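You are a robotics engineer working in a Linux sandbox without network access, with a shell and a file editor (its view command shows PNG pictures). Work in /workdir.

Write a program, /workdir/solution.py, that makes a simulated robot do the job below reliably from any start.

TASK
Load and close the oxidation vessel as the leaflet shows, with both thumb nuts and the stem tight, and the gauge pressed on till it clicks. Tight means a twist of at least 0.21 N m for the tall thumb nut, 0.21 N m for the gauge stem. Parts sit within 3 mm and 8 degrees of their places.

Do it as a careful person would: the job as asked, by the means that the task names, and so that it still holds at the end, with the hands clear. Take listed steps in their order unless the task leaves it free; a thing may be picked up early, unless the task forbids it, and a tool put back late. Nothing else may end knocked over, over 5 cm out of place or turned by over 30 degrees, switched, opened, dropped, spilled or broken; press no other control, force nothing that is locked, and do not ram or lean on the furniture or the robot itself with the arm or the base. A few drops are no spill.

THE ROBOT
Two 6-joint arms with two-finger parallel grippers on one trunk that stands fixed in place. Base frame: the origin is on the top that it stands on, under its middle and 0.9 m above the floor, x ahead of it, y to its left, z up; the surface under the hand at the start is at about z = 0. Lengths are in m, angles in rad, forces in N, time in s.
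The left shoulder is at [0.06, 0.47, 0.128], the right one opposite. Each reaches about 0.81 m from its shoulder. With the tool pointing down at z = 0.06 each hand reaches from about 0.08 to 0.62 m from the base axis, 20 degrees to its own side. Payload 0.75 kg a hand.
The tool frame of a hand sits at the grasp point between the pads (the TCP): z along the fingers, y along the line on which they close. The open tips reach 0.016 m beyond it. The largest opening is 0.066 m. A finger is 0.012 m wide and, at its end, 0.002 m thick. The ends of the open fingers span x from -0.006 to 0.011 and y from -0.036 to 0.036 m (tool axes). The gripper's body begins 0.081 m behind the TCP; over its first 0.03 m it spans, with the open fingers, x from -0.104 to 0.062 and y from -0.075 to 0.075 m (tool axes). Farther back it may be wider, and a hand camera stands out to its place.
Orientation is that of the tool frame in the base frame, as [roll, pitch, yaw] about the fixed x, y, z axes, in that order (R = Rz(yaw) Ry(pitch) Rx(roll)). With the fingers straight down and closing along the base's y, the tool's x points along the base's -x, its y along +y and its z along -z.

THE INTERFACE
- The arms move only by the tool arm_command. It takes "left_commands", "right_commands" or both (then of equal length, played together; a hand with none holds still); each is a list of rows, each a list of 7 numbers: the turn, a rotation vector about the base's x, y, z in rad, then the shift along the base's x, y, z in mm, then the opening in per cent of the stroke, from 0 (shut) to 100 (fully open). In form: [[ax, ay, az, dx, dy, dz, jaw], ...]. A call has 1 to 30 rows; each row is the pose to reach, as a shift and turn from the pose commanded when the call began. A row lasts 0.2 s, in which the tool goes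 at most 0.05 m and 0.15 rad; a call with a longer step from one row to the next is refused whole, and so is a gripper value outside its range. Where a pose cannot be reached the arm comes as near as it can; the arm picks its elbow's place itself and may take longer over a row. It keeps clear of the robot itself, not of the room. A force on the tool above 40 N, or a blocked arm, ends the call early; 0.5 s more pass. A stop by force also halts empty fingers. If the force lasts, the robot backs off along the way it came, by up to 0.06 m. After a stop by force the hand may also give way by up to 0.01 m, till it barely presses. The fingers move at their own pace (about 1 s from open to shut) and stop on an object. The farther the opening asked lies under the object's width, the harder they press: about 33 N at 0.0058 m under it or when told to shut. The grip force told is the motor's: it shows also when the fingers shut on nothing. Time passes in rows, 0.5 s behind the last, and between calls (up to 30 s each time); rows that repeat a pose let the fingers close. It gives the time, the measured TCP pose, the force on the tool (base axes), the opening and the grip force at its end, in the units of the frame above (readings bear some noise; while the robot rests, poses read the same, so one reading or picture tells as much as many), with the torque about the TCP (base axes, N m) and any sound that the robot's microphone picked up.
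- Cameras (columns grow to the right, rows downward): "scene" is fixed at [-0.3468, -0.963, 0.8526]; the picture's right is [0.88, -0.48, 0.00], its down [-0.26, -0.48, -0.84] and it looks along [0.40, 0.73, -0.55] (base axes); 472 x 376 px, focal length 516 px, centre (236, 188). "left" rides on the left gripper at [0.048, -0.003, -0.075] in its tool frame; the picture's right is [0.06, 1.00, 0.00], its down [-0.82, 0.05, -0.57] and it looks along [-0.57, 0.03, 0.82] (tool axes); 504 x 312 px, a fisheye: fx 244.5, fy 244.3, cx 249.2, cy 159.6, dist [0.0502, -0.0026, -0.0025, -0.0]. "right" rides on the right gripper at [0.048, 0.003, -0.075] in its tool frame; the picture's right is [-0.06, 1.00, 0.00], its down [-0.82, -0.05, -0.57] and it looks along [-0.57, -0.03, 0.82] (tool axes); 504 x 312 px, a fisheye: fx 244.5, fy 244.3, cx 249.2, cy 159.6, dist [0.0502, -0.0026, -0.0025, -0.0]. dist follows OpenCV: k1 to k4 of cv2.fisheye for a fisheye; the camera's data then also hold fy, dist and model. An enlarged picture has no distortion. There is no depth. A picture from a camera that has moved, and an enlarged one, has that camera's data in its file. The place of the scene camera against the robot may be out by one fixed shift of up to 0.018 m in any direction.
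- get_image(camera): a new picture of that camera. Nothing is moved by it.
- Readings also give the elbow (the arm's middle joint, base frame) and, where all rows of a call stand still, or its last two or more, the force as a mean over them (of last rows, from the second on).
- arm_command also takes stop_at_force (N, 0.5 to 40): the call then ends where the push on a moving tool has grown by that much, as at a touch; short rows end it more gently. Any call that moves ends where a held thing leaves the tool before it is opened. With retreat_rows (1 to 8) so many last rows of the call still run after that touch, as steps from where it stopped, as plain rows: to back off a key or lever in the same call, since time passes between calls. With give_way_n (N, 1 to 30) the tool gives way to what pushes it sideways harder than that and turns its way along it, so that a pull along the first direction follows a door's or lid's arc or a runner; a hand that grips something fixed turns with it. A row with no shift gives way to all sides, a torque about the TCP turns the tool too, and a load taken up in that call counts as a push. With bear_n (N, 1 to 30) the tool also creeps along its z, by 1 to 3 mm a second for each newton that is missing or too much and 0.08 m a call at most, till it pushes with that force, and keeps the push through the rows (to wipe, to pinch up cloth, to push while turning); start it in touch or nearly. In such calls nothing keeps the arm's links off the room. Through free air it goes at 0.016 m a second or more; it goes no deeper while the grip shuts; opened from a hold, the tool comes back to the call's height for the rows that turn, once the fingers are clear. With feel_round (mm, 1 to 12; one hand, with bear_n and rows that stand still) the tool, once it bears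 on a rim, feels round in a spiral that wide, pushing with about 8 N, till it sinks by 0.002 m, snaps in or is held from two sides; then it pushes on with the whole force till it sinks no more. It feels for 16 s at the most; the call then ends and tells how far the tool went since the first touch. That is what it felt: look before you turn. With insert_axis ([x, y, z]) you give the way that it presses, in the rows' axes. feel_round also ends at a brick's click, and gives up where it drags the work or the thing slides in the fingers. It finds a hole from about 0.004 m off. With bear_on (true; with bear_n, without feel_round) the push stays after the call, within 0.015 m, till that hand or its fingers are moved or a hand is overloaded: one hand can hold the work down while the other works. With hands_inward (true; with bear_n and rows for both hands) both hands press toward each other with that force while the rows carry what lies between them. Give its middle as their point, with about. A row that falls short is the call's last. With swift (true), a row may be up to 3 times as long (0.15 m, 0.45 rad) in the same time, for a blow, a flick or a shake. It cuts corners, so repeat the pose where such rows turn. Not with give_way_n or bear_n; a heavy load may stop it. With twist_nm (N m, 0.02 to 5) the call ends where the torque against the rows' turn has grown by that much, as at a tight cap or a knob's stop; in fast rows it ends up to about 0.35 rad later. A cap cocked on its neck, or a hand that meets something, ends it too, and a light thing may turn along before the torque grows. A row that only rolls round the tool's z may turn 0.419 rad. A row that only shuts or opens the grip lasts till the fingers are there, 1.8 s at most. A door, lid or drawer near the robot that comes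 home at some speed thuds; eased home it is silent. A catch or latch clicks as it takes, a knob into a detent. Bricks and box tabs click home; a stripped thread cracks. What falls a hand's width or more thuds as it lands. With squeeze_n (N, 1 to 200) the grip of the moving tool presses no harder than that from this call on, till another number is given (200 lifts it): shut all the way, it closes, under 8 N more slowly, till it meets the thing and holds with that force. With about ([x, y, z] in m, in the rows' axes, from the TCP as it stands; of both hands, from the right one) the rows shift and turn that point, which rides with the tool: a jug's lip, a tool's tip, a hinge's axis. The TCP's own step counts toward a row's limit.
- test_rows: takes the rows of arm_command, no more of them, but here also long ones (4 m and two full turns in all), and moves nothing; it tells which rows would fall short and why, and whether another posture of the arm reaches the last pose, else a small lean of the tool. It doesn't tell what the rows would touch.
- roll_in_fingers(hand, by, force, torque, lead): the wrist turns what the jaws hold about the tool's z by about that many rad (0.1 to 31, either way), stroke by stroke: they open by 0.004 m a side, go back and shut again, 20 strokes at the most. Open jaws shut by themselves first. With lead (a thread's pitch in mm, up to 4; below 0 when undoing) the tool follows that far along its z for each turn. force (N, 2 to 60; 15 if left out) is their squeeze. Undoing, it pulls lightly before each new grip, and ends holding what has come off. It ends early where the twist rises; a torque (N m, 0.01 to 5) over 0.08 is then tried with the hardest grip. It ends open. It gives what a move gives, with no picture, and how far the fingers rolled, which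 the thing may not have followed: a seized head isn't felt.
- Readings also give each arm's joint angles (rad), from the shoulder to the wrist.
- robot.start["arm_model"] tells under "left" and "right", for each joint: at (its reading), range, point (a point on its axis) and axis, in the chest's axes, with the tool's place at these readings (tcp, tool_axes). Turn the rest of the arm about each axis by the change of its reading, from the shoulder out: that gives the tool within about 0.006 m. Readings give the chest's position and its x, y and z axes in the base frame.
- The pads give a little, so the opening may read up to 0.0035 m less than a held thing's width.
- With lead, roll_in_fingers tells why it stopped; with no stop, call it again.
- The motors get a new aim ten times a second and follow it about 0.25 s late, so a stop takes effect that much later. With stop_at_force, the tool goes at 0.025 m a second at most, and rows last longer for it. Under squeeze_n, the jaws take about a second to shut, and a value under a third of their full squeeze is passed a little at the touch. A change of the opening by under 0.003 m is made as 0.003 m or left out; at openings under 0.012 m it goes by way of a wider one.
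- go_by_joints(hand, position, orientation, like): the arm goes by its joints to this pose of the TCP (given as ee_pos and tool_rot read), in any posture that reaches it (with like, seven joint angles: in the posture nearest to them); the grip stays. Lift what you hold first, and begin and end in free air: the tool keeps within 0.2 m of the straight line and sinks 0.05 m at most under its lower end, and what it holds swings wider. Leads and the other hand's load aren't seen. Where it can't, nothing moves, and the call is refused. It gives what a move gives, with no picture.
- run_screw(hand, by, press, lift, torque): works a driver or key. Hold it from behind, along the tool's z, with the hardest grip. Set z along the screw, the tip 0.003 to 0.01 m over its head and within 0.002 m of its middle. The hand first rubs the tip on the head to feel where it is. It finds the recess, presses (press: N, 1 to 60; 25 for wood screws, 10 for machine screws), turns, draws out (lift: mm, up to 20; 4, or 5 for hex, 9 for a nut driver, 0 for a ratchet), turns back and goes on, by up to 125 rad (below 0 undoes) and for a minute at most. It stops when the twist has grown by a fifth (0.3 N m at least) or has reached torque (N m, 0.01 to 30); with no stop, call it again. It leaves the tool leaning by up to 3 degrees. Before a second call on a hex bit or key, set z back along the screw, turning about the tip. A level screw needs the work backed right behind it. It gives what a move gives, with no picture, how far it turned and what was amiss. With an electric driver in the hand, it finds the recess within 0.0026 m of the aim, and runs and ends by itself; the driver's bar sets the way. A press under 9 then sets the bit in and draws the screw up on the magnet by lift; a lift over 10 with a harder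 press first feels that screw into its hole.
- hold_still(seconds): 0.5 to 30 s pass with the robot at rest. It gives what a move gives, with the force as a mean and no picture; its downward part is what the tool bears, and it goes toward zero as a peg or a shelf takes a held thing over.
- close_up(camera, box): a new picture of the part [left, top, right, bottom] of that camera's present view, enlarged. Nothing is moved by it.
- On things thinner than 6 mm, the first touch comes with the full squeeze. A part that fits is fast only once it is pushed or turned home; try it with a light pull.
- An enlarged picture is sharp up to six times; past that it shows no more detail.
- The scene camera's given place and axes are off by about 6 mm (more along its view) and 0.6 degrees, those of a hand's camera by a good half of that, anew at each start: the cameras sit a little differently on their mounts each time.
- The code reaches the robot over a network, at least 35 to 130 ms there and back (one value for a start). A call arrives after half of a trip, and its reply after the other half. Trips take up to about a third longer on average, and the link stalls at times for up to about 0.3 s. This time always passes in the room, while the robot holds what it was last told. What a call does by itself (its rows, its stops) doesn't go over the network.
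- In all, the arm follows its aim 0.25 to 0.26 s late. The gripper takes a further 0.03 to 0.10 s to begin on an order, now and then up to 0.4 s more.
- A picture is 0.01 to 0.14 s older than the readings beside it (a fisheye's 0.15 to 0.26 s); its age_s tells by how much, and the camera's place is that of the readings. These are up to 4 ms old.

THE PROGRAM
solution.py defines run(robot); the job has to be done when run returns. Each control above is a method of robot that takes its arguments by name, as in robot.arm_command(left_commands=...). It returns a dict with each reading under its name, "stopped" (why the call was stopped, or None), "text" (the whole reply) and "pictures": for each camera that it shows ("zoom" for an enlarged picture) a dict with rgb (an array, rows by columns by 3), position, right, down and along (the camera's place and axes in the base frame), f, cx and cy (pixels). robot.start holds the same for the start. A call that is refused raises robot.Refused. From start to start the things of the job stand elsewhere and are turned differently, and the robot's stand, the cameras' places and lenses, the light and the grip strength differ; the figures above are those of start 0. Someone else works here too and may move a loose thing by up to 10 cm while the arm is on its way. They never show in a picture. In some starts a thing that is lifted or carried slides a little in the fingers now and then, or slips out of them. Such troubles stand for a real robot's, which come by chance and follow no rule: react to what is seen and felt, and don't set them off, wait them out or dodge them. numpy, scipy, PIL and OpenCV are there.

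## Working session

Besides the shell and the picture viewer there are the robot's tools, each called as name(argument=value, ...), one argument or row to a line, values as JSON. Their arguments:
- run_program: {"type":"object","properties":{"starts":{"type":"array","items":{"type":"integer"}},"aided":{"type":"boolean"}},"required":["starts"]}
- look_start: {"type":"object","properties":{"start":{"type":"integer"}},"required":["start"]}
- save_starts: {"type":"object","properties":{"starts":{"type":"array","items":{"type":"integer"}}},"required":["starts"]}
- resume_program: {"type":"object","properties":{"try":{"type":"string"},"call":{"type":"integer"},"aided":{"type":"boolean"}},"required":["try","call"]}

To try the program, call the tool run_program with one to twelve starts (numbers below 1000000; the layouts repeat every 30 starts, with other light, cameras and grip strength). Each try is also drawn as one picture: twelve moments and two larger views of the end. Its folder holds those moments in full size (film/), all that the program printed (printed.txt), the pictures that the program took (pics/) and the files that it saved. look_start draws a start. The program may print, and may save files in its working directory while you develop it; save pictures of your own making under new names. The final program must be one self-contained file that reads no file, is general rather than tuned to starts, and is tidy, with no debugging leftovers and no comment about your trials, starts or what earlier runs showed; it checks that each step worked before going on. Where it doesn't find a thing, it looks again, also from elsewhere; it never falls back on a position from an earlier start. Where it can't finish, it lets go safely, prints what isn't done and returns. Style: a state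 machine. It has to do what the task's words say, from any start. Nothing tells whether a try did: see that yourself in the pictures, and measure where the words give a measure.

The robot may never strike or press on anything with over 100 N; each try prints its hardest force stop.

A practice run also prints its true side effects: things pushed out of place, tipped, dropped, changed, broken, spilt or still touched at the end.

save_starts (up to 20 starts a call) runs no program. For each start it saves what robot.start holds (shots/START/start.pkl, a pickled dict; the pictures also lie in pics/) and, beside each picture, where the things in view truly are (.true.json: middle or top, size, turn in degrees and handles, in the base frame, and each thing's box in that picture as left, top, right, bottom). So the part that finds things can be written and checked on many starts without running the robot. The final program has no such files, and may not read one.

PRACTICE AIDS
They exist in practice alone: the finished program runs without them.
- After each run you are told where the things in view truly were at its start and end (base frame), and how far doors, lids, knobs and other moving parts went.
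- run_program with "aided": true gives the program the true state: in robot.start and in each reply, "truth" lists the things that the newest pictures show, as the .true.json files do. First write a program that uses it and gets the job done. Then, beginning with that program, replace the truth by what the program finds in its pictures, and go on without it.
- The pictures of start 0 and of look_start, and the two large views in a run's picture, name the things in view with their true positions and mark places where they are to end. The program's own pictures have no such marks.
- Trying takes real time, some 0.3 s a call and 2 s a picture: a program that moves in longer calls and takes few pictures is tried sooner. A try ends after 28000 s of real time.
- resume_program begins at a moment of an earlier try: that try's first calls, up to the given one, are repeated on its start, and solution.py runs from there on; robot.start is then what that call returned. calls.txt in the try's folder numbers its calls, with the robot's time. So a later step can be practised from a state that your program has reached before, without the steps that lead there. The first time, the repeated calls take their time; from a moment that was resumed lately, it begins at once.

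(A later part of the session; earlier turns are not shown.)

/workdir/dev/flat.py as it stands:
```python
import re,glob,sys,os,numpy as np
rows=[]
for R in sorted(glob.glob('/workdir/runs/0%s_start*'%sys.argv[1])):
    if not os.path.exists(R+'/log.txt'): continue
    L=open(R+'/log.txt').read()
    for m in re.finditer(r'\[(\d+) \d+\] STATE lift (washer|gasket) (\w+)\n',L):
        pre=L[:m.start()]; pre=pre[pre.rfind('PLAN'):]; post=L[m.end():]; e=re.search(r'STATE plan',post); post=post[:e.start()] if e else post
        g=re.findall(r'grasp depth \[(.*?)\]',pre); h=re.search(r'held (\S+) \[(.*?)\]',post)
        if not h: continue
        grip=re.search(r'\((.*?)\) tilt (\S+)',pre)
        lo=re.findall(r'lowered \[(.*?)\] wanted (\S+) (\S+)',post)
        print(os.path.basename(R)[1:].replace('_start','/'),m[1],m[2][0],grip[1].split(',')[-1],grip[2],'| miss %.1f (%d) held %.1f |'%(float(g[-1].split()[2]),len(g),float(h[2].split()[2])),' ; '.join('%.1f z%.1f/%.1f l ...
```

```bash
cd /workdir && grep -E "lowered|TROUBLE|TRUTH insert|\] miss |PLAN|held|STATE (set_down|insert)" runs/045_start127/log.txt | awk '{a[NR]=$0} /gauge does not/{if(!f)f=NR} END{for(i=f-7;i<=NR;i++)print a[i]}' | grep -v "\] miss" | cut -c1-170; echo; grep -E "lowered|TROUBLE|TRUTH (insert|check)|\] miss |PLAN|held|STATE (set_down|insert)" runs/045_start140/log.txt | awk '{a[NR]=$0} /washer does not/{if(!f)f=NR; l=NR} END{for(i=f-7;i<=l+8;i++)print a[i]}' | cut -c1-190
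```

```text
[766 1510] STATE insert gauge right
[768 1512] lowered [ 0.1   1.63 11.29] wanted 0.0 3.0457 [-0.5, 0.1, 10.7]
[770 1514] lowered [ 0.11  1.71 10.81] wanted 0.0 1.6607 [-0.6, -1.3, 13.3]
[770 1514] TROUBLE insert the gauge does not go in [([0.34, 0.072, 0.213], 2, 0.193, -6.0)]
[784 1541] STATE insert gauge right
[786 1543] lowered [ 1.74  0.53 11.21] wanted 0.0 1.7194 [-0.7, 3.8, 6.1]
[788 1545] lowered [ 0.8   0.74 10.29] wanted 0.0 3.1609 [-0.8, -0.6, 10.9]
[788 1545] TROUBLE insert the gauge does not go in [([0.34, 0.069, 0.213], 3, 0.191, -66.0)]
[802 1570] STATE insert gauge right
[804 1572] lowered [ 1.19  1.07 11.19] wanted 0.0 1.1186 [-2.1, -2.5, 5.4]
[806 1574] lowered [ 1.05  0.84 10.98] wanted 0.0 1.6263 [-1.5, -2.5, 11.2]
[806 1574] TROUBLE insert the gauge does not go in [([0.341, 0.07, 0.213], 2, 0.193, -37.0)]
[807 1576] STATE set_down gauge right
[817 1599] PLAN 0.44 left (52, 29, 6) tilt -45 [-1.46  0.53  0.86 -0.6   0.59  0.82] None
[828 1616] held 0.0503 [1.24 0.1  9.5 ] [-0.46 -0.73  2.41]
[834 1631] STATE insert gauge left
[836 1633] lowered [ 0.09  0.25 10.3 ] wanted 0.0 0.8893 [-1.5, 7.4, 15.3]
[838 1635] lowered [ 0.59  1.3  10.25] wanted 0.0 8.936 [-2.2, 6.4, 22.2]
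[838 1635] TROUBLE insert the gauge does not go in [([0.339, 0.066, 0.212], 9, 0.189, 65.0)]
[844 1650] STATE insert gauge left
[846 1652] lowered [ 0.08 -0.05  9.89] wanted 0.0 1.3462 [-6.3, 6.7, 13.4]
[848 1655] lowered [-0.6   0.07  9.76] wanted 0.0 5.3529 [-5.3, 7.6, 21.9]
[848 1655] TROUBLE insert the gauge does not go in [([0.341, 0.069, 0.212], 5, 0.19, 154.0)]
[853 1664] STATE insert gauge left
[855 1667] lowered [ 0.08 -0.08  1.42] wanted 0.0 0.4734 [0.6, -1.4, 5.4]
[855 1667] TRUTH insert gauge [([0.339, 0.069, 0.205], 3, 0.184, -175.0)]
[859 1671] PLAN 0.70 left (0, 38.5, 0) tilt -15 [-0.92  1.1   0.98 -0.09  1.44  0.17] None

[272 504] TRUTH check washer [([0.221, 0.145, 0.017], 0, 0.016, -90.0), ([0.34, 0.032, 0.101], 0, 0.1, 165.0)]
[272 504] PLAN 0.27 left (20, 1, 3.5) tilt -30 [-1.4   1.18  1.95  0.73  0.86 -1.91] None
[284 522] held 0.0192 [ 2.37  0.06 10.53] [-0.46  0.06  0.32]
[286 529] miss [ -0.49   1.17 -14.89] [ 0.49 -0.13 -0.  ]
[288 532] miss [-0.13  0.24  2.3 ] [ 0.2 -0.1 -0. ]
[288 532] STATE insert washer left
[290 533] lowered [ 0.11 -1.12  8.73] wanted 5.0543 6.0607 [-1.7, 4.7, 3.8]
[290 533] TROUBLE insert the washer does not go in [([0.34, -0.093, 0.109], 14, 0.105, 180.0), ([0.34, 0.032, 0.101], 0, 0.1, 165.0)]
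[293 538] miss [  0.52   0.66 -10.19] [-7.46 -0.12  0.  ]
[295 541] TROUBLE align the washer is not seen in the hand [([0.341, -0.092, 0.118], 0, 0.117, 180.0), ([0.34, 0.032, 0.101], 0, 0.1, 165.0)]
[298 548] miss [ -0.93  -0.17 -12.65] [0.12 0.66 0.  ]
[300 551] miss [ 0.38  0.67 -3.15] [ 0.52 -0.05  0.  ]
[302 554] miss [ 0.27 -0.14  0.96] [ 0.34 -0.07  0.  ]
[302 554] STATE insert washer left
[304 556] lowered [ 0.18 -0.05  7.91] wanted 3.5459 0.6123 [-0.3, -0.9, 4.3]
[304 556] TROUBLE insert the washer does not go in [([0.339, -0.092, 0.109], 0, 0.108, -105.0), ([0.34, 0.032, 0.101], 0, 0.1, 165.0)]
[305 557] STATE set_down washer left
[311 569] PLAN 0.19 left (20, 1, 3.5) tilt -30 [-1.4   1.17  1.94  0.73  0.86 -1.9 ] None
[323 583] held 0.0183 [ 3.39  0.04 10.  ] [-0.41 -0.25  0.41]
[325 589] miss [ -0.56   0.61 -14.73] [ 0.99  0.06 -0.  ]
[327 592] miss [ 0.11 -0.12  4.07] [ 0.02 -0.27  0.  ]
[327 592] STATE insert washer left
[329 593] lowered [ 0.22 -1.38  8.62] wanted 5.0219 0.2055 [0.8, -1.6, 8.4]
[329 593] TROUBLE insert the washer does not go in [([0.34, -0.093, 0.11], 0, 0.109, -168.0), ([0.34, 0.032, 0.101], 0, 0.1, 165.0)]
[332 597] miss [-1.23  0.32 -9.79] [ 0.41  0.04 -0.  ]
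[335 603] miss [-0.46  0.1   0.11] [-0.02  0.34 -0.  ]
[335 603] STATE insert washer left
[337 605] lowered [ 0.59 -1.52  8.06] wanted 4.8687 0.825 [0.8, -1.2, 8.1]
[337 605] TROUBLE insert the washer does not go in [([0.34, -0.093, 0.11], 1, 0.109, -168.0), ([0.34, 0.032, 0.101], 0, 0.1, 165.0)]
[340 610] miss [ -1.47   0.43 -17.14] [ 0.76  0.09 -0.  ]
[343 615] miss [-0.75  0.76  0.23] [-0.11  0.12  0.  ]
[346 621] miss [-0.03 -0.4   0.58] [ 0.14 -0.09 -0.  ]
[346 621] STATE insert washer left
[348 623] lowered [-0.31 -0.85  8.12] wanted 4.7604 0.4151 [1.3, -1.8, 1.0]
[348 623] TROUBLE insert the washer does not go in [([0.339, -0.092, 0.11], 0, 0.109, 162.0), ([0.34, 0.032, 0.101], 0, 0.1, 165.0)]
[349 625] STATE set_down washer left
[356 642] PLAN 0.20 right (20, 1, 3.5) tilt -30 [ 1.45  0.35  0.45 -0.46  1.31  1.32] None
[374 669] held 0.0189 [ 6.34  0.23 12.68] [ 0.39  0.11 -0.32]
[377 677] miss [ 1.22 -0.24 -7.24] [-0.47 -0.35  0.  ]
[379 681] miss [ 0.04 -0.22 -0.46] [0.18 0.14 0.  ]
[379 681] STATE insert washer right
[381 682] lowered [ 0.43 -0.62  3.5 ] wanted 3.5 0.489 [-0.8, 0.8, 1.7]
[381 682] TRUTH insert washer [([0.34, -0.093, 0.105], 1, 0.103, -17.0), ([0.34, 0.032, 0.101], 0, 0.1, 165.0)]
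```

```bash
cd /workdir && export OMP_NUM_THREADS=1 OPENBLAS_NUM_THREADS=1; python3 dev/flat.py 45 2>&1 | cut -c1-200; grep -B12 "screw the stem is not" runs/045_start140/log.txt | grep -v "f[0-9]*_" | cut -c1-200; grep -h "TROUBLE carry\|TROUBLE reach the fingers\|TROUBLE align\|TROUBLE lift" runs/045_*/log.txt | cut -c1-220
```

```text
45/127 261 w  3.5 0 | miss -0.1 (2) held 10.0 | 0.2 z6.0/5.4 l1 
45/127 285 w  3.5 -15 | miss 1.3 (1) held 12.2 | 0.5 z5.3/3.5 l0 
45/127 570 g  3.5 -15 | miss -1.1 (1) held 10.1 | 0.7 z6.0/5.1 l1 
45/128 225 w  3.5 0 | miss 0.6 (1) held 10.3 | 0.7 z4.4/5.3 l15 
45/128 270 w  3.5 0 | miss 0.7 (1) held 11.9 | 0.7 z2.8/3.5 l0 
45/128 564 g  3.5 0 | miss 0.4 (1) held 11.9 | 0.5 z1.9/3.5 l1 
45/132 231 w  3.5 0 | miss 0.3 (1) held 11.4 | 0.7 z5.0/4.2 l0 
45/132 262 w  3.5 -15 | miss -0.3 (2) held 10.7 | 1.3 z5.3/4.4 l0 
45/132 592 g  3.5 -15 | miss 0.9 (1) held 12.5 | 0.5 z3.2/3.5 l0 
45/134 273 w  3.5 0 | miss 1.4 (1) held 11.5 | 0.5 z4.7/3.8 l1 
45/134 295 w  3.5 -30 | miss -0.3 (1) held 11.4 | 0.4 z5.0/3.7 l0 
45/134 559 g  3.5 0 | miss 0.5 (1) held 11.9 | 0.7 z3.7/3.5 l0 
45/137 249 w  3.5 0 | miss 0.6 (1) held 11.4 | 0.8 z4.3/4.0 l1 
45/137 277 w  3.5 -15 | miss -0.4 (2) held 10.2 | 0.4 z5.2/5.4 l1 
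45/137 583 g  3.5 -15 | miss 0.8 (1) held 12.1 | 0.5 z6.1/3.5 l1 
45/138 233 w  3.5 0 | miss -0.4 (2) held 9.9 | 0.4 z5.3/5.3 l0 
45/138 256 w  3.5 0 | miss -0.8 (2) held 10.1 | 0.5 z8.0/5.1 l22 ; 1.7 z8.2/3.5 l14 ; 1.2 z9.3/3.5 l3 
45/139 265 w  3.5 0 | miss 0.6 (1) held 12.2 | 0.2 z4.0/3.5 l0 
45/139 288 w  3.5 0 | miss 0.4 (1) held 11.8 | 0.9 z4.7/3.6 l0 
45/139 584 g  3.5 0 | miss 1.4 (1) held 13.1 | 0.5 z2.5/3.5 l0 
45/140 257 w  3.5 0 | miss -0.9 (2) held 10.4 | 0.5 z7.2/5.3 l0 
45/140 281 w  3.5 -30 | miss -1.2 (2) held 10.5 | 1.1 z8.7/5.1 l6 ; 0.2 z7.9/3.5 l1 
45/140 320 w  3.5 -30 | miss -1.4 (2) held 10.0 | 1.4 z8.6/5.0 l0 ; 1.6 z8.1/4.9 l1 ; 0.9 z8.1/4.8 l0 
45/140 371 w  3.5 -30 | miss 0.4 (2) held 12.7 | 0.8 z3.5/3.5 l0 
45/140 613 g  3.5 0 | miss 0.6 (1) held 11.9 | 0.7 z4.4/3.5 l0 
45/141 252 w  3.5 -30 | miss 0.7 (1) held 12.0 | 0.9 z5.1/3.6 l0 
45/141 276 w  3.5 -15 | miss 1.2 (1) held 12.0 | 0.2 z5.1/3.5 l0 
45/141 564 g  3.5 -15 | miss -0.0 (1) held 11.1 | 0.9 z4.2/3.7 l1 
45/142 247 w  3.5 0 | miss 0.2 (1) held 11.7 | 0.4 z4.1/3.9 l0 
45/142 279 w  3.5 0 | miss -0.7 (2) held 10.0 | 1.0 z4.2/5.3 l0 
45/142 561 g  3.5 -15 | miss 0.6 (1) held 12.5 | 0.3 z3.9/3.5 l0 
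45/144 258 w  3.5 0 | miss 0.1 (2) held 11.0 | 0.5 z5.6/4.3 l1 
45/144 283 w  3.5 0 | miss 0.1 (2) held 11.8 | 0.6 z4.0/3.5 l0 
45/145 239 w  3.5 0 | miss -0.5 (2) held 10.8 | 0.2 z4.4/4.7 l1 
45/145 262 w  3.5 15 | miss 0.1 (1) held 11.5 | 0.6 z9.0/3.5 l0 ; 0.9 z5.4/3.5 l0 
45/145 551 g  3.5 -15 | miss 1.1 (1) held 12.6 | 0.3 z5.7/3.5 l1 
[662 1194] miss [-0.44  0.39 -0.1 ] [ 0.   -0.09  0.  ]
[662 1194] STATE insert stem right
[664 1196] lowered [-0.19 -0.    5.9 ] wanted 6.0 0.7895 [4.2, 7.5, 3.0]
[664 1196] TRUTH insert stem [([0.34, -0.03, 0.17], 0, 0.14, -134.0)]
[664 1196] STATE screw stem right
[665 1202] stroke 3.2047 0.0799 [339.36 -32.31 161.72] 0.027 [4.0, 8.1, 1.8] [-58.0]
[670 1213] STOP arm_command stopped in row 13 (right hand): the held thing left the tool; the commanded pose is now the measured one
[670 1213] NOTE arm_command stopped in row 13 (right hand) the held thing left the tool; the commanded pose is now the measured one
[670 1213] stroke 2.3795 -0.0147 [339.27 -32.8  169.82] 0.012 [-1.4, -3.1, 1.3] [54.0]
[670 1213] TROUBLE screw the stem is not in the hand [([0.34, -0.03, 0.168], 0, 0.138, 54.0)]
[615 1214] TROUBLE lift the stem is not in the hand [([0.46, 0.271, 0.012], 96, -0.009, -175.0)]
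[206 395] TROUBLE carry the left arm was stopped: stopped in row 5 (left hand): the arm was blocked; the commanded pose is now the measured one [([0.36, -0.12, 0.07], 2, 0.042, -41.0)]
[139 276] TROUBLE carry the left arm was stopped: stopped in row 7 (left hand): the held thing left the tool; the commanded pose is now the measured one [([0.066, 0.169, 0.008], 0, 0.0, 159.0)]
[295 541] TROUBLE align the washer is not seen in the hand [([0.341, -0.092, 0.118], 0, 0.117, 180.0), ([0.34, 0.032, 0.101], 0, 0.1, 165.0)]
[591 1119] TROUBLE lift the stem is not in the hand [([0.23, -0.042, 0.012], 96, -0.009, 72.0)]
[726 1387] TROUBLE reach the fingers do not get round the gauge [([0.24, 0.07, 0.205], 0, 0.185, -93.0)]
[133 275] TROUBLE align the cover is not in the hand [([0.291, 0.019, 0.11], 0, 0.101, -153.0)]
```

```bash
cd /workdir && wc -l src/* && cat src/00_head.py src/10_shape.py src/30_arm.py
```

```text
    99 src/00_head.py
   130 src/10_shape.py
   238 src/20_vision.py
   269 src/30_arm.py
   132 src/40_room.py
   102 src/45_parts.py
    23 src/50_survey.py
   112 src/55_find.py
   190 src/60_scene.py
   186 src/70_plan.py
   462 src/80_job.py
  1943 total
"""Loads and closes the oxidation vessel.

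The hand cameras find every part by fitting its known shape to the edges in a
picture. The arms are calibrated against the finger tips and the bolted-down
vessel. A state machine then takes the parts one by one, in the leaflet's
order, through find, grasp, place and check.

Lengths are in metres, except in the shape tables, which are in millimetres.
"""
import collections
import functools
import itertools

import cv2
import numpy as np
from scipy.optimize import least_squares
from scipy.spatial.transform import Rotation

MM = 0.001
UP = np.array([0.0, 0.0, 1.0])


# ---------------------------------------------------------------- geometry

def turn(vector):
    """Rotation matrix of a rotation vector."""
    return cv2.Rodrigues(np.asarray(vector, float))[0]


def turn_vector(matrix):
    return Rotation.from_matrix(matrix).as_rotvec()


def unit(v):
    return v / (np.linalg.norm(v, axis=-1, keepdims=True) + 1e-12)


def wrap(angle, period=2 * np.pi):
    return (angle + period / 2) % period - period / 2


def swing(a, b):
    """Shortest rotation that takes direction a to direction b."""
    axis = np.cross(a, b)
    return turn(unit(axis) * np.arctan2(np.linalg.norm(axis), a @ b))


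class Pose:
    """A place p and an orientation R."""

    def __init__(self, p=(0, 0, 0), R=None):
        self.p = np.array(p, float)
        self.R = np.eye(3) if R is None else np.array(R, float)

    def __matmul__(self, other):
        return Pose(self.at(other.p), self.R @ other.R)

    def at(self, points):
        """Points of this frame, in the outer frame."""
        return np.asarray(points) @ self.R.T + self.p

    def local(self, points):
        """Points of the outer frame, in this frame."""
        return (np.asarray(points) - self.p) @ self.R

    def inverse(self):
        return Pose(-self.p @ self.R, self.R.T)

    def moved(self, shift, spin=(0, 0, 0), about=None):
        """This pose turned about a point (its own by default), then shifted."""
        about = self.p if about is None else about
        S = turn(spin)
        return Pose(about + S @ (self.p - about) + shift, S @ self.R)

    def up(self, height):
        return Pose(self.p + height * UP, self.R)

    @property
    def axis(self):
        return self.R[:, 2]

    @property
    def yaw(self):
        return np.arctan2(self.R[1, 0] - self.R[0, 1], self.R[0, 0] + self.R[1, 1])

    @property
    def lean(self):
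        return np.arccos(np.clip(self.R[2, 2], -1, 1))


def upright(p, yaw=0.0):
    return Pose(p, turn(yaw * UP))


def hand_turn(yaw, tilt=0.0, roll=0.0):
    """Fingers down, camera facing the heading yaw; a positive tilt raises the camera."""
    return turn(yaw * UP) @ np.diag([-1.0, 1.0, -1.0]) @ turn([0, tilt, 0]) @ turn([roll, 0, 0])


# ------------------------------------------------------------------ shapes

PLAIN, WARM, BLUE, BLACK, WHITE, DULL, SHINY, CLEAR = range(8)
WARMTH = np.array([0, 1, -1, 0, 0, 0, 0])
DARKNESS = np.array([0, 0, 0, 1, 0, 0, 0])
# For each colour, against the table's: the least brightness and warmth, and the most.
LOOKS = np.array([[[0.45, -0.07], [3, 0.07]], [[0, 0.15], [3, 1]], [[0.2, -1], [0.88, -0.02]],
                  [[0, -0.07], [0.38, 0.07]], [[0.9, -0.02], [3, 0.05]], [[0.42, -0.04], [0.74, 0.04]],
                  [[0.72, -0.07], [3, 0.05]]])


def body(colour, *profile, at=(0, 0), edges=True):
    """A solid of revolution: its outline as radius, height, radius, height, ..."""
    return colour, np.reshape(profile, (-1, 2)) * MM, np.array(at) * MM, edges


class Shape:
    """A part made of solids of revolution whose axes run along its z."""

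    def __init__(self, *bodies):
        self.bodies = bodies
        faces, rims, sides, drums = [], [], [], []
        for colour, outline, (x, y), edges in bodies:
            for (r0, z0), (r1, z1) in zip(outline, outline[1:]):
                faces.append((x, y, r0, z0, r1, z1 + 1e-6 * (z0 == z1), colour))
                if r0 == r1 and z1 > z0:
                    drums.append((x, y, r0, z0, z1 + 1.5 * MM * (z1 - z0 > 4 * MM)))
                    if edges and z1 - z0 > 3 * MM:
                        sides.append((x, y, r0, z0, z1))
            rims += [(x, y, r, z) for r, z in outline if edges and r > 0]
        self.faces = np.array([face for face in faces if face[-1] != CLEAR])
        self.drums = np.array(drums)
        self.rims = np.array(sorted(set(rims))).reshape(-1, 4)
        self.sides = np.array(sides).reshape(-1, 5)
        x, y, r0, z0, r1, z1, colour = np.array(faces).T
        self.warm_share = np.average(colour == WARM, weights=(r0 + r1) * np.hypot(r1 - r0, z1 - z0))
        self.height = max(z0.max(), z1.max())
        self.radius = (np.hypot(x, y) + np.maximum(r0, r1)).max()
        self.middle = np.array([0, 0, self.height / 2])
        self.size = np.hypot(self.radius, self.height / 2)

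    def plus(self, other, pose):
        """This part with another one fixed to it, upright at the given pose."""
        return Shape(*self.bodies, *[(colour, outline + [0, pose.p[2]], pose.at([*at, 0])[:2], edges)
                                     for colour, outline, at, edges in other.bodies])

    def distance(self, points):
        """How far each point lies outside the part."""
        x, y, r, z0, z1 = self.drums.T
        px, py, pz = points.T[:, :, None]
        out, over = np.hypot(px - x, py - y) - r, np.maximum(z0 - pz, pz - z1)
        return (np.hypot(np.maximum(out, 0), np.maximum(over, 0)) + np.minimum(np.maximum(out, over), 0)).min(1)

    def skin(self):
        """A few points all over the part."""
        a = np.linspace(0, 2 * np.pi, 10, endpoint=False)
        return np.vstack([np.c_[x + r * np.cos(a), y + r * np.sin(a), np.full(10, z)]
                          for x, y, r, z0, z1 in self.drums for z in (z0, z1)])

    def edges(self, eye, step):
        """Points on the rims and outlines as seen from eye, and their directions."""
        points, along = [], []
        for x, y, r, z in self.rims:
            count = max(10, int(2 * np.pi * r / step))
            a = 2 * np.pi * (np.arange(count) + 0.5) / count
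            points.append(np.c_[x + r * np.cos(a), y + r * np.sin(a), np.full(count, z)])
            along.append(np.c_[-np.sin(a), np.cos(a), np.zeros(count)])
        for x, y, r, z0, z1 in self.sides:
            away = np.hypot(eye[0] - x, eye[1] - y)
            if away > 1.05 * r:
                count = max(3, int((z1 - z0) / step))
                z = z0 + (z1 - z0) * (np.arange(count) + 0.5) / count
                for side in (1, -1):
                    a = np.arctan2(eye[1] - y, eye[0] - x) + side * np.arccos(r / away)
                    points.append(np.c_[np.full(count, x + r * np.cos(a)),
                                        np.full(count, y + r * np.sin(a)), z])
                    along.append(np.tile(UP, (count, 1)))
        return np.vstack(points), np.vstack(along)

    def cast(self, eye, rays):
        """How far each ray from eye runs till it meets the part, and the colour there."""
        x, y, r0, z0, r1, z1, colour = self.faces.T
        slope = (r1 - r0) / (z1 - z0)
        dx, dy, dz = rays.T[:, :, None]
        ex, ey, er, dr = eye[0] - x, eye[1] - y, r0 + slope * (eye[2] - z0), slope * dz
        a = dx * dx + dy * dy - dr * dr
        b = ex * dx + ey * dy - er * dr
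        square = (er * dx - ex * dr) ** 2 + (er * dy - ey * dr) ** 2 - (ex * dy - ey * dx) ** 2
        root = np.sqrt(np.maximum(square, 0))
        depth = np.full(a.shape, np.inf)
        for t in ((-b - root) / a, (-b + root) / a):
            share = (eye[2] + t * dz - z0) / (z1 - z0)
            depth = np.where((square > 0) & (t > 0) & (share >= 0) & (share <= 1) & (t < depth), t, depth)
        nearest = depth.min(1)
        return nearest, np.where(np.isfinite(nearest), colour[depth.argmin(1)], PLAIN).astype(int)


def washer(colour, inner, outer, thick, at=(0, 0)):
    return body(colour, inner, 0, outer, 0, outer, thick, inner, thick, inner, 0, at=at)


def ears(bottom, top):
    """The tapered arms from the middle out to the studs; they only hide what is behind them."""
    return [body(PLAIN, 0, bottom, r, bottom, r, top, 0, top, at=(side * x, 0), edges=False)
            for side in (1, -1) for x, r in ((38, 13), (50, 10.5))]


STUD = 62
VESSEL = Shape(
    body(PLAIN, 51.8, 0, 51.8, 7.2, 30, 7.2, 30, 80),
    body(PLAIN, 30, 80, 30.9, 80, 30.9, 87.9, 24.9, 87.9, 23.7, 86.7, 23.7, 20, 0, 20),
    *[body(PLAIN, 0, 78, 11.8, 78, 11.8, 87.9, 3.8, 87.9, 3.8, 110, 0, 110, at=(x, 0)) for x in (STUD, -STUD)],
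    *[body(PLAIN, 4.1, 7.2, 4.1, 9.4, 0, 9.4, at=at) for at in itertools.product((30.5, -30.5), repeat=2)],
    *ears(81, 87))
LINER = Shape(body(BLUE, 23.1, 71.7, 23.1, 77.4), body(CLEAR, 23, 0, 23, 84, 20.5, 84))
COIL = Shape(body(WARM, 16.3, 1, 18.8, 1, 18.8, 73, 16.3, 73, 16.3, 1))
COVER = Shape(body(WHITE, 0, 0, 20, 0, 20, 3.2, 23, 3.2, 23, 8, 22, 9, 7.5, 9, 7.5, 15.5, 6, 17, 0, 17))
SPRING = Shape(body(DULL, 8.9, 1.5, 10.6, 1.5, 10.6, 14.5, 8.9, 14.5, 8.9, 1.5))
RING = Shape(washer(BLACK, 23.8, 29.5, 3))
HEAD = Shape(body(PLAIN, 0, 0, 31, 0, 31, 8, 28, 8, 28, 38, 26, 40, 4.7, 40, 4.7, 49.3, 4, 50, 0, 50),
             *[washer(PLAIN, 4.72, 12, 8, at=(x, 0)) for x in (STUD, -STUD)], *ears(0, 7.5))
WASHER = Shape(washer(SHINY, 4.8, 9.85, 2.1))
NUT = Shape(body(WARM, 4.2, 20, 4.2, 1, 5.4, 0, 7.8, 0, 7.8, 26.2),
            body(BLACK, 7.8, 26.2, 13.9, 26.2, 13.9, 38.6, 12.5, 40, 0, 40))
GASKET = Shape(washer(WARM, 5.6, 11.8, 1.5))
STEM = Shape(body(DULL, 0, 0, 13.8, 0, 13.8, 16, 6, 16, 6, 44),
             body(WARM, 6, 44, 9.25, 44, 9.25, 60, 8.3, 61, 5.5, 61, 4.1, 59.5, 4.1, 49))
GAUGE = Shape(body(WARM, 0, 0, 3.1, 0, 3.7, 0.6, 3.7, 10.9, 8.6, 10.9, 8.6, 18.2),
              body(PLAIN, 8.6, 18.2, 24.2, 18.2, 26, 20, 26, 37.3, 23.5, 38.5),
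              body(WHITE, 23.5, 38.5, 0, 38.5), body(BLACK, 1.85, 38.5, 1.85, 39, 0, 39))
# --------------------------------------------------------------------- arm

TOOL = np.array([[0.0, 0, 1], [0, 1, 0], [-1, 0, 0]])
LOWEST = np.array([-2.9, 0.22, 0.38, -1.9, 0.3, -2.88])
HIGHEST = np.array([2.9, 2.6, 2.75, 1.9, 2.13, 2.88])
PLAY = np.array([6, 11, 6, 3.5, 3.5, 8]) * 0.001
TIP = np.array([0, 0, 15.5]) * MM


class Linkage:
    """Kinematics: heading, shoulder, elbow, forearm roll, wrist pitch, wrist roll."""

    def __init__(self, model, chest):
        points = np.array(model["point"])
        self.shoulder = points[1] + chest
        self.upper = np.linalg.norm(points[3] - points[1])
        self.fore = np.linalg.norm(points[5] - points[3])
        self.hand = np.linalg.norm(model["tcp"] - points[5])

    def elbow(self, q):
        return self.shoulder + self.upper * turn(q[0] * UP) @ [np.cos(q[1]), 0, np.sin(q[1])]

    def pose(self, q):
        R = turn(q[0] * UP) @ turn([0, q[2] - q[1], 0])
        wrist = self.elbow(q) + self.fore * R[:, 0]
        R = R @ turn([q[3], 0, 0]) @ turn([0, q[4], 0]) @ turn([q[5], 0, 0]) @ TOOL
        return Pose(wrist + self.hand * R[:, 2], R)

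    def joints(self, pose):
        w = pose.p - self.hand * pose.axis - self.shoulder
        a, b = self.upper, self.fore
        bend = np.arccos(np.clip((w @ w - a * a - b * b) / (2 * a * b), -1, 1))
        heading = np.arctan2(w[1], w[0])
        lift = np.arctan2(w[2], np.hypot(w[0], w[1])) + np.arctan2(b * np.sin(bend), a + b * np.cos(bend))
        M = (turn(heading * UP) @ turn([0, bend - lift, 0])).T @ pose.R @ TOOL.T
        return np.array([heading, lift, bend, np.arctan2(M[1, 0], -M[2, 0]),
                         np.arccos(np.clip(M[0, 0], -1, 1)), np.arctan2(M[0, 1], M[0, 2])])


def finger_points(opening, levels):
    """Corners of both fingers' cross-sections at the given z of the tool frame."""
    back = (15.5 * MM - np.array(levels) * MM)[:, None]
    section = np.array([[8.6, 0], [3.8, 0], [-1.1, 0], [-1.1, 2.1], [3.8, 2.1], [8.6, 2.1]]) * MM
    growth = np.array([[0.2, 0.1], [0, 0.1], [-0.36, 0.1], [-0.3, 0.42], [0, 0.42], [0.2, 0.42]])
    x, y = (section + back[..., None] * growth).reshape(-1, 2).T
    z = np.repeat(np.array(levels) * MM, len(section))
    return [np.c_[x, side * (y + opening / 2), z] for side in (1, -1)]


def box_points(xs, ys, zs):
    sides = [np.linspace(a, b, 2 + int((b - a) / 22)) * MM for a, b in (xs, ys, zs)]
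    return np.array(list(itertools.product(*sides)))


HAND_BODY = np.vstack([box_points((-21, 21), (-75, 75), (-100, -80)), box_points((-30, 28), (-75, 75), (-112, -106)),
                       box_points((40, 64), (-14, 14), (-95, -68)), box_points((-104, -40), (-26, 26), (-150, -98)),
                       box_points((-35, 35), (-35, 35), (-230, -120))])


def told_camera(picture):
    axes = np.array([picture["right"], picture["down"], picture["along"]]).T
    return Pose(picture["position"], Rotation.from_matrix(axes).as_matrix())


class Trouble(Exception):
    """A step cannot go on as planned."""


class Arm:
    """One arm with its gripper and camera. All poses are true ones, as far as calibrated."""

    def __init__(self, robot, side, sounds):
        self.robot, self.side, self.sign, self.sounds = robot, side, 1 if side == "left" else -1, sounds
        self.links = Linkage(robot.start["arm_model"][side], robot.start["chest position"])
        self.read(robot.start)
        self.lens = {key: robot.start["pictures"][side][key] for key in ("f", "cx", "cy", "dist")}
        self.mount = self.told_mount = Pose(np.array([47.9, -2.85 * self.sign, -74.3]) * MM, Rotation.from_euler(
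            "xyz", [-0.6125, 0.0007, np.pi / 2 - 0.06 * self.sign]).as_matrix())
        self.errors = np.zeros(9)
        self.aim, self.slack = self.q, np.zeros(6)
        self.jaw = 100.0

    def read(self, reply):
        self.reply = reply
        turned = Rotation.from_euler("xyz", reply[self.side + "_tool_rot"]).as_matrix()
        self.q = self.links.joints(Pose(reply[self.side + "_ee_pos"], turned))
        self.opening = reply[self.side + "_grip_width"]
        self.sounds.append(reply.get("heard") or "")

    @property
    def pose(self):
        return self.links.pose(self.q + self.errors[:6])

    @property
    def aimed(self):
        """Where the tool would be if nothing held it back."""
        return self.links.pose(self.aim + self.errors[:6])

    def camera(self, q, errors):
        """The camera's pose, given the errors of the joint readings and of its mount's angles."""
        return self.links.pose(q + errors[:6]) @ self.mount.moved(0, errors[6:])

    def joints(self, pose):
        return self.links.joints(pose) - self.errors[:6]

    def reaches(self, pose, spare=0.0):
        q = self.joints(pose)
        return bool(np.all((q > LOWEST + spare) & (q < HIGHEST - spare)))

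    def nearest(self, pose):
        """The pose itself, or one next to it that the joints allow. Where it is too far, the hand leans."""
        hinge = unit(np.cross(pose.p - self.links.shoulder, UP))
        for lean in np.arange(0, 0.9, 0.01):
            q = self.joints(pose.moved(0, lean * hinge))
            if q[2] > LOWEST[2] and q[4] < HIGHEST[4]:
                break
        return self.links.pose(np.clip(q, LOWEST - 0.04, HIGHEST + 0.04) + self.errors[:6])

    def path(self, start, goal, step, spin, straight=True):
        """Poses from start to goal, along a straight line or as if the joints moved evenly."""
        a, b = self.links.joints(start), self.links.joints(goal)
        marks = [self.links.pose(q) for q in np.linspace(a, b, 5)]
        count = 1 + int(4 * max(max(np.linalg.norm(y.p - x.p) / step, np.linalg.norm(turn_vector(y.R @ x.R.T)) / spin)
                                for x, y in zip(marks, marks[1:])))
        shares = np.arange(1, count + 1) / count
        poses = [self.links.pose(a + (b - a) * t) for t in shares]
        if not straight:
            return poses
        spun = turn_vector(goal.R @ start.R.T)
        steady = np.linalg.norm(spun) < 0.2 and abs(b[5] - a[5]) < 3
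        return [Pose(start.p + (goal.p - start.p) * t, turn(spun * t) @ start.R if steady else pose.R)
                for t, pose in zip(shares, poses)]

    def order(self, q):
        """What the motors must be told for the joints to rest at q, against weight and friction."""
        forearm = np.cos(q[2] - q[1])
        return q + PLAY * self.slack + [0, 0.024 * np.cos(q[1]) + 0.006 * forearm, -0.01 * forearm, 0, 0, 0]

    def send(self, orders, **options):
        """Sends joint orders as rows, the first being the one in force; False if the robot stopped early."""
        here, *poses = map(self.links.pose, orders)
        rows = [[*turn_vector(pose.R @ here.R.T).tolist(), *((pose.p - here.p) / MM).tolist(), self.jaw]
                for pose in poses]
        self.read(self.robot.arm_command(**{self.side + "_commands": rows}, **options))
        if self.reply["stopped"]:
            self.aim = self.q
        return not self.reply["stopped"]

    def follow(self, poses, trust=1.0, rest=0, **options):
        """Runs through the poses; False if the robot stopped early.

        trust is the share of the final miss that later moves make up for: none where the tool may touch.
        """
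        orders = [self.order(self.aim)]
        for q in map(self.joints, poses):
            self.slack, self.aim = np.clip(self.slack + (q - self.aim) / 0.003, -1, 1), q
            a, b = self.links.pose(orders[-1]), self.links.pose(self.order(q))
            parts = 1 + int(max(np.linalg.norm(b.p - a.p) / 0.047, np.linalg.norm(turn_vector(b.R @ a.R.T)) / 0.138))
            orders += list(np.linspace(orders[-1], self.order(q), parts + 1)[1:])
        orders += orders[-1:] * rest
        if not all(self.send(orders[first:first + 31], **options) for first in range(0, len(orders) - 1, 30)):
            return False
        self.aim = self.aim + trust * (self.q - self.aim)
        return True

    def move(self, goal, speed=0.15, **options):
        return self.follow(self.path(self.aimed, goal, 0.2 * speed, 0.125), **options)

    def lead_in(self, goal):
        """The last poses before a goal. Coming the same way each time, the joints stick the same way."""
        back = 0.012 * UP + 0.007 * unit(np.cross(UP, goal.p - self.links.shoulder))
        return [self.nearest(goal.moved(back * share)) for share in (1, 1, 0.93, 0.8, 0.62, 0.42, 0.23, 0.08)] + [goal]

    def approach(self, goal, within, tries=4, point=(0, 0, 0)):
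        """Backs off a little and comes down on the goal, till a point of the tool is right over its place."""
        poses = self.lead_in(goal)
        for k in range(tries):
            self.follow(self.path(self.aimed, poses[0], 0.01, 0.1)[:-1] + poses, 1 / (1 + k), rest=1)
            miss = goal.at(point) - self.pose.at(point)
            log("   approach", miss * 1000)
            if np.linalg.norm(miss * [1, 1, 0.12]) < within * (1 + 0.15 * k):
                break

    def push(self, shift, speed=0.04, rest=1, **options):
        """Moves on from where the tool aims, expecting a touch."""
        return self.move(self.aimed.moved(shift), speed, trust=0, rest=rest, **options)

    def back_off(self, distance, way=None):
        """Draws the hand back along its fingers, or along the given way."""
        tool = self.pose
        self.aim = self.q
        self.move(self.nearest(tool.moved(distance * (-tool.axis if way is None else way))), 0.08, rest=1)

    def spin(self, angle, step=0.4, **options):
        """Rolls the wrist; gives how far it has turned."""
        start, axis = self.q[5], self.links.pose(self.order(self.aim)).axis
        rows = [[*(axis * part).tolist(), 0, 0, 0, self.jaw] for part in np.linspace(0, angle, 2 + int(abs(angle) / step))]
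        self.read(self.robot.arm_command(**{self.side + "_commands": rows[1:]}, **options))
        self.aim, self.slack[5] = np.r_[self.aim[:5], self.q[5]], np.sign(angle)
        return self.q[5] - start

    @property
    def twist(self):
        """The torque with which the fingers turn a thing, the wrist's own friction included."""
        return -self.pose.axis @ self.reply[self.side + "_moment"]

    def bear(self, force, rows):
        """Presses straight down with a force."""
        self.send([self.aim] * (1 + rows), bear_n=force, insert_axis=[0, 0, -1])
        self.aim = self.q

    def open_to(self, width, **options):
        self.jaw = float(np.clip((width + 0.7 * MM) / (0.68 * MM), 0, 100)) if width > 0 else 0.0
        self.send([self.aim] * 2, **options)

    def snap(self, box):
        """An enlarged picture, with the joint readings and the opening that go with it."""
        picture = self.robot.close_up(camera=self.side, box=[int(edge) for edge in box])["pictures"]["zoom"]
        self.q = self.links.joints(told_camera(picture) @ self.told_mount.inverse())
        return picture, self.q, self.opening

    def view(self, shot):
        picture, q, opening = shot
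        tool = self.links.pose(q + self.errors[:6])
        fingers = [tool.at(points) for points in finger_points(opening - 1 * MM, (16, -45))]
        return View(picture, self.camera(q, self.errors), fingers)

    def box_round(self, points, margin):
        """The square of the camera's picture that holds the points."""
        v = self.camera(self.q, self.errors).local(points)
        aside = np.hypot(v[:, 0], v[:, 1]) + 1e-9
        angle = np.arctan2(aside, v[:, 2])
        bent = self.lens["f"] * angle * (1 + self.lens["dist"][0] * angle ** 2)
        pixels = np.clip([self.lens["cx"], self.lens["cy"]] + v[:, :2] * (bent / aside)[:, None], 0, [504, 312])
        half = np.clip(np.ptp(pixels, axis=0).max() / 2 + self.lens["f"] * margin / np.linalg.norm(v, axis=1).min(),
                       42, 130)
        x, y = np.clip((pixels.min(0) + pixels.max(0)) / 2, half, np.array([504, 312]) - half)
        return x - half, y - half, x + half, y + half

    def look(self, points, margin=0.008):
        return self.view(self.snap(self.box_round(points, margin)))

    def find_camera(self, shots):
        """Sets the camera's place on the hand by the outline of the finger tips, which all shots share."""
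        picture, _, opening = shots[0]
        picture = dict(picture, rgb=np.percentile([shot[0]["rgb"] for shot in shots], 75, axis=0))
        corners = np.array([[8.6, 0, 15.5], [-1.1, 0, 15.5], [-12.4, 3.05, -15.8], [8.6, 2.06, 15.5], [15, 15.3, -15.8]])
        corners = corners * MM + [0, opening / 2, 0]
        points, along = [], []
        for side in ([1, 1, 1], [1, -1, 1]):
            for a, b, count, first, last in ((0, 1, 8, 0.15, 0.85), (1, 2, 14, 0.06, 0.7), (3, 4, 14, 0.06, 0.45)):
                way = corners[b] - corners[a]
                points += [(corners[a] + way * t) * side for t in np.linspace(first, last, count)]
                along += [way * side] * count
        points, along, view, shift = np.array(points), np.array(along), View(picture, self.mount), np.zeros(3)
        for reach in (40, 25, 12, 6, 3, 3):
            pixels = view.pixel(points - shift)
            way = unit(view.pixel(points - shift + 0.01 * along) - pixels)
            normal = np.c_[way[:, 1], -way[:, 0]]
            inside = np.repeat(pixels.reshape(2, -1, 2).mean(1), len(pixels) // 2, 0)
            normal *= np.sign(((pixels - inside) * normal).sum(1))[:, None]
            offset, clear = nearest_edges(view, pixels, normal, np.zeros(len(pixels)), np.ones(len(pixels)), reach)
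            found = pixels + normal * offset[:, None]
            best = least_squares(lambda s: ((view.pixel(points - s * MM) - found) * normal).sum(1) * clear,
                                 shift / MM, loss="cauchy", f_scale=reach / 4)
            shift = best.x * MM
        if np.mean((abs(best.fun) < 1.5) & (clear > 0.5)) < 0.6:
            raise Trouble("the %s camera does not show the finger tips" % self.side)
        self.mount = self.mount.moved(shift)
```

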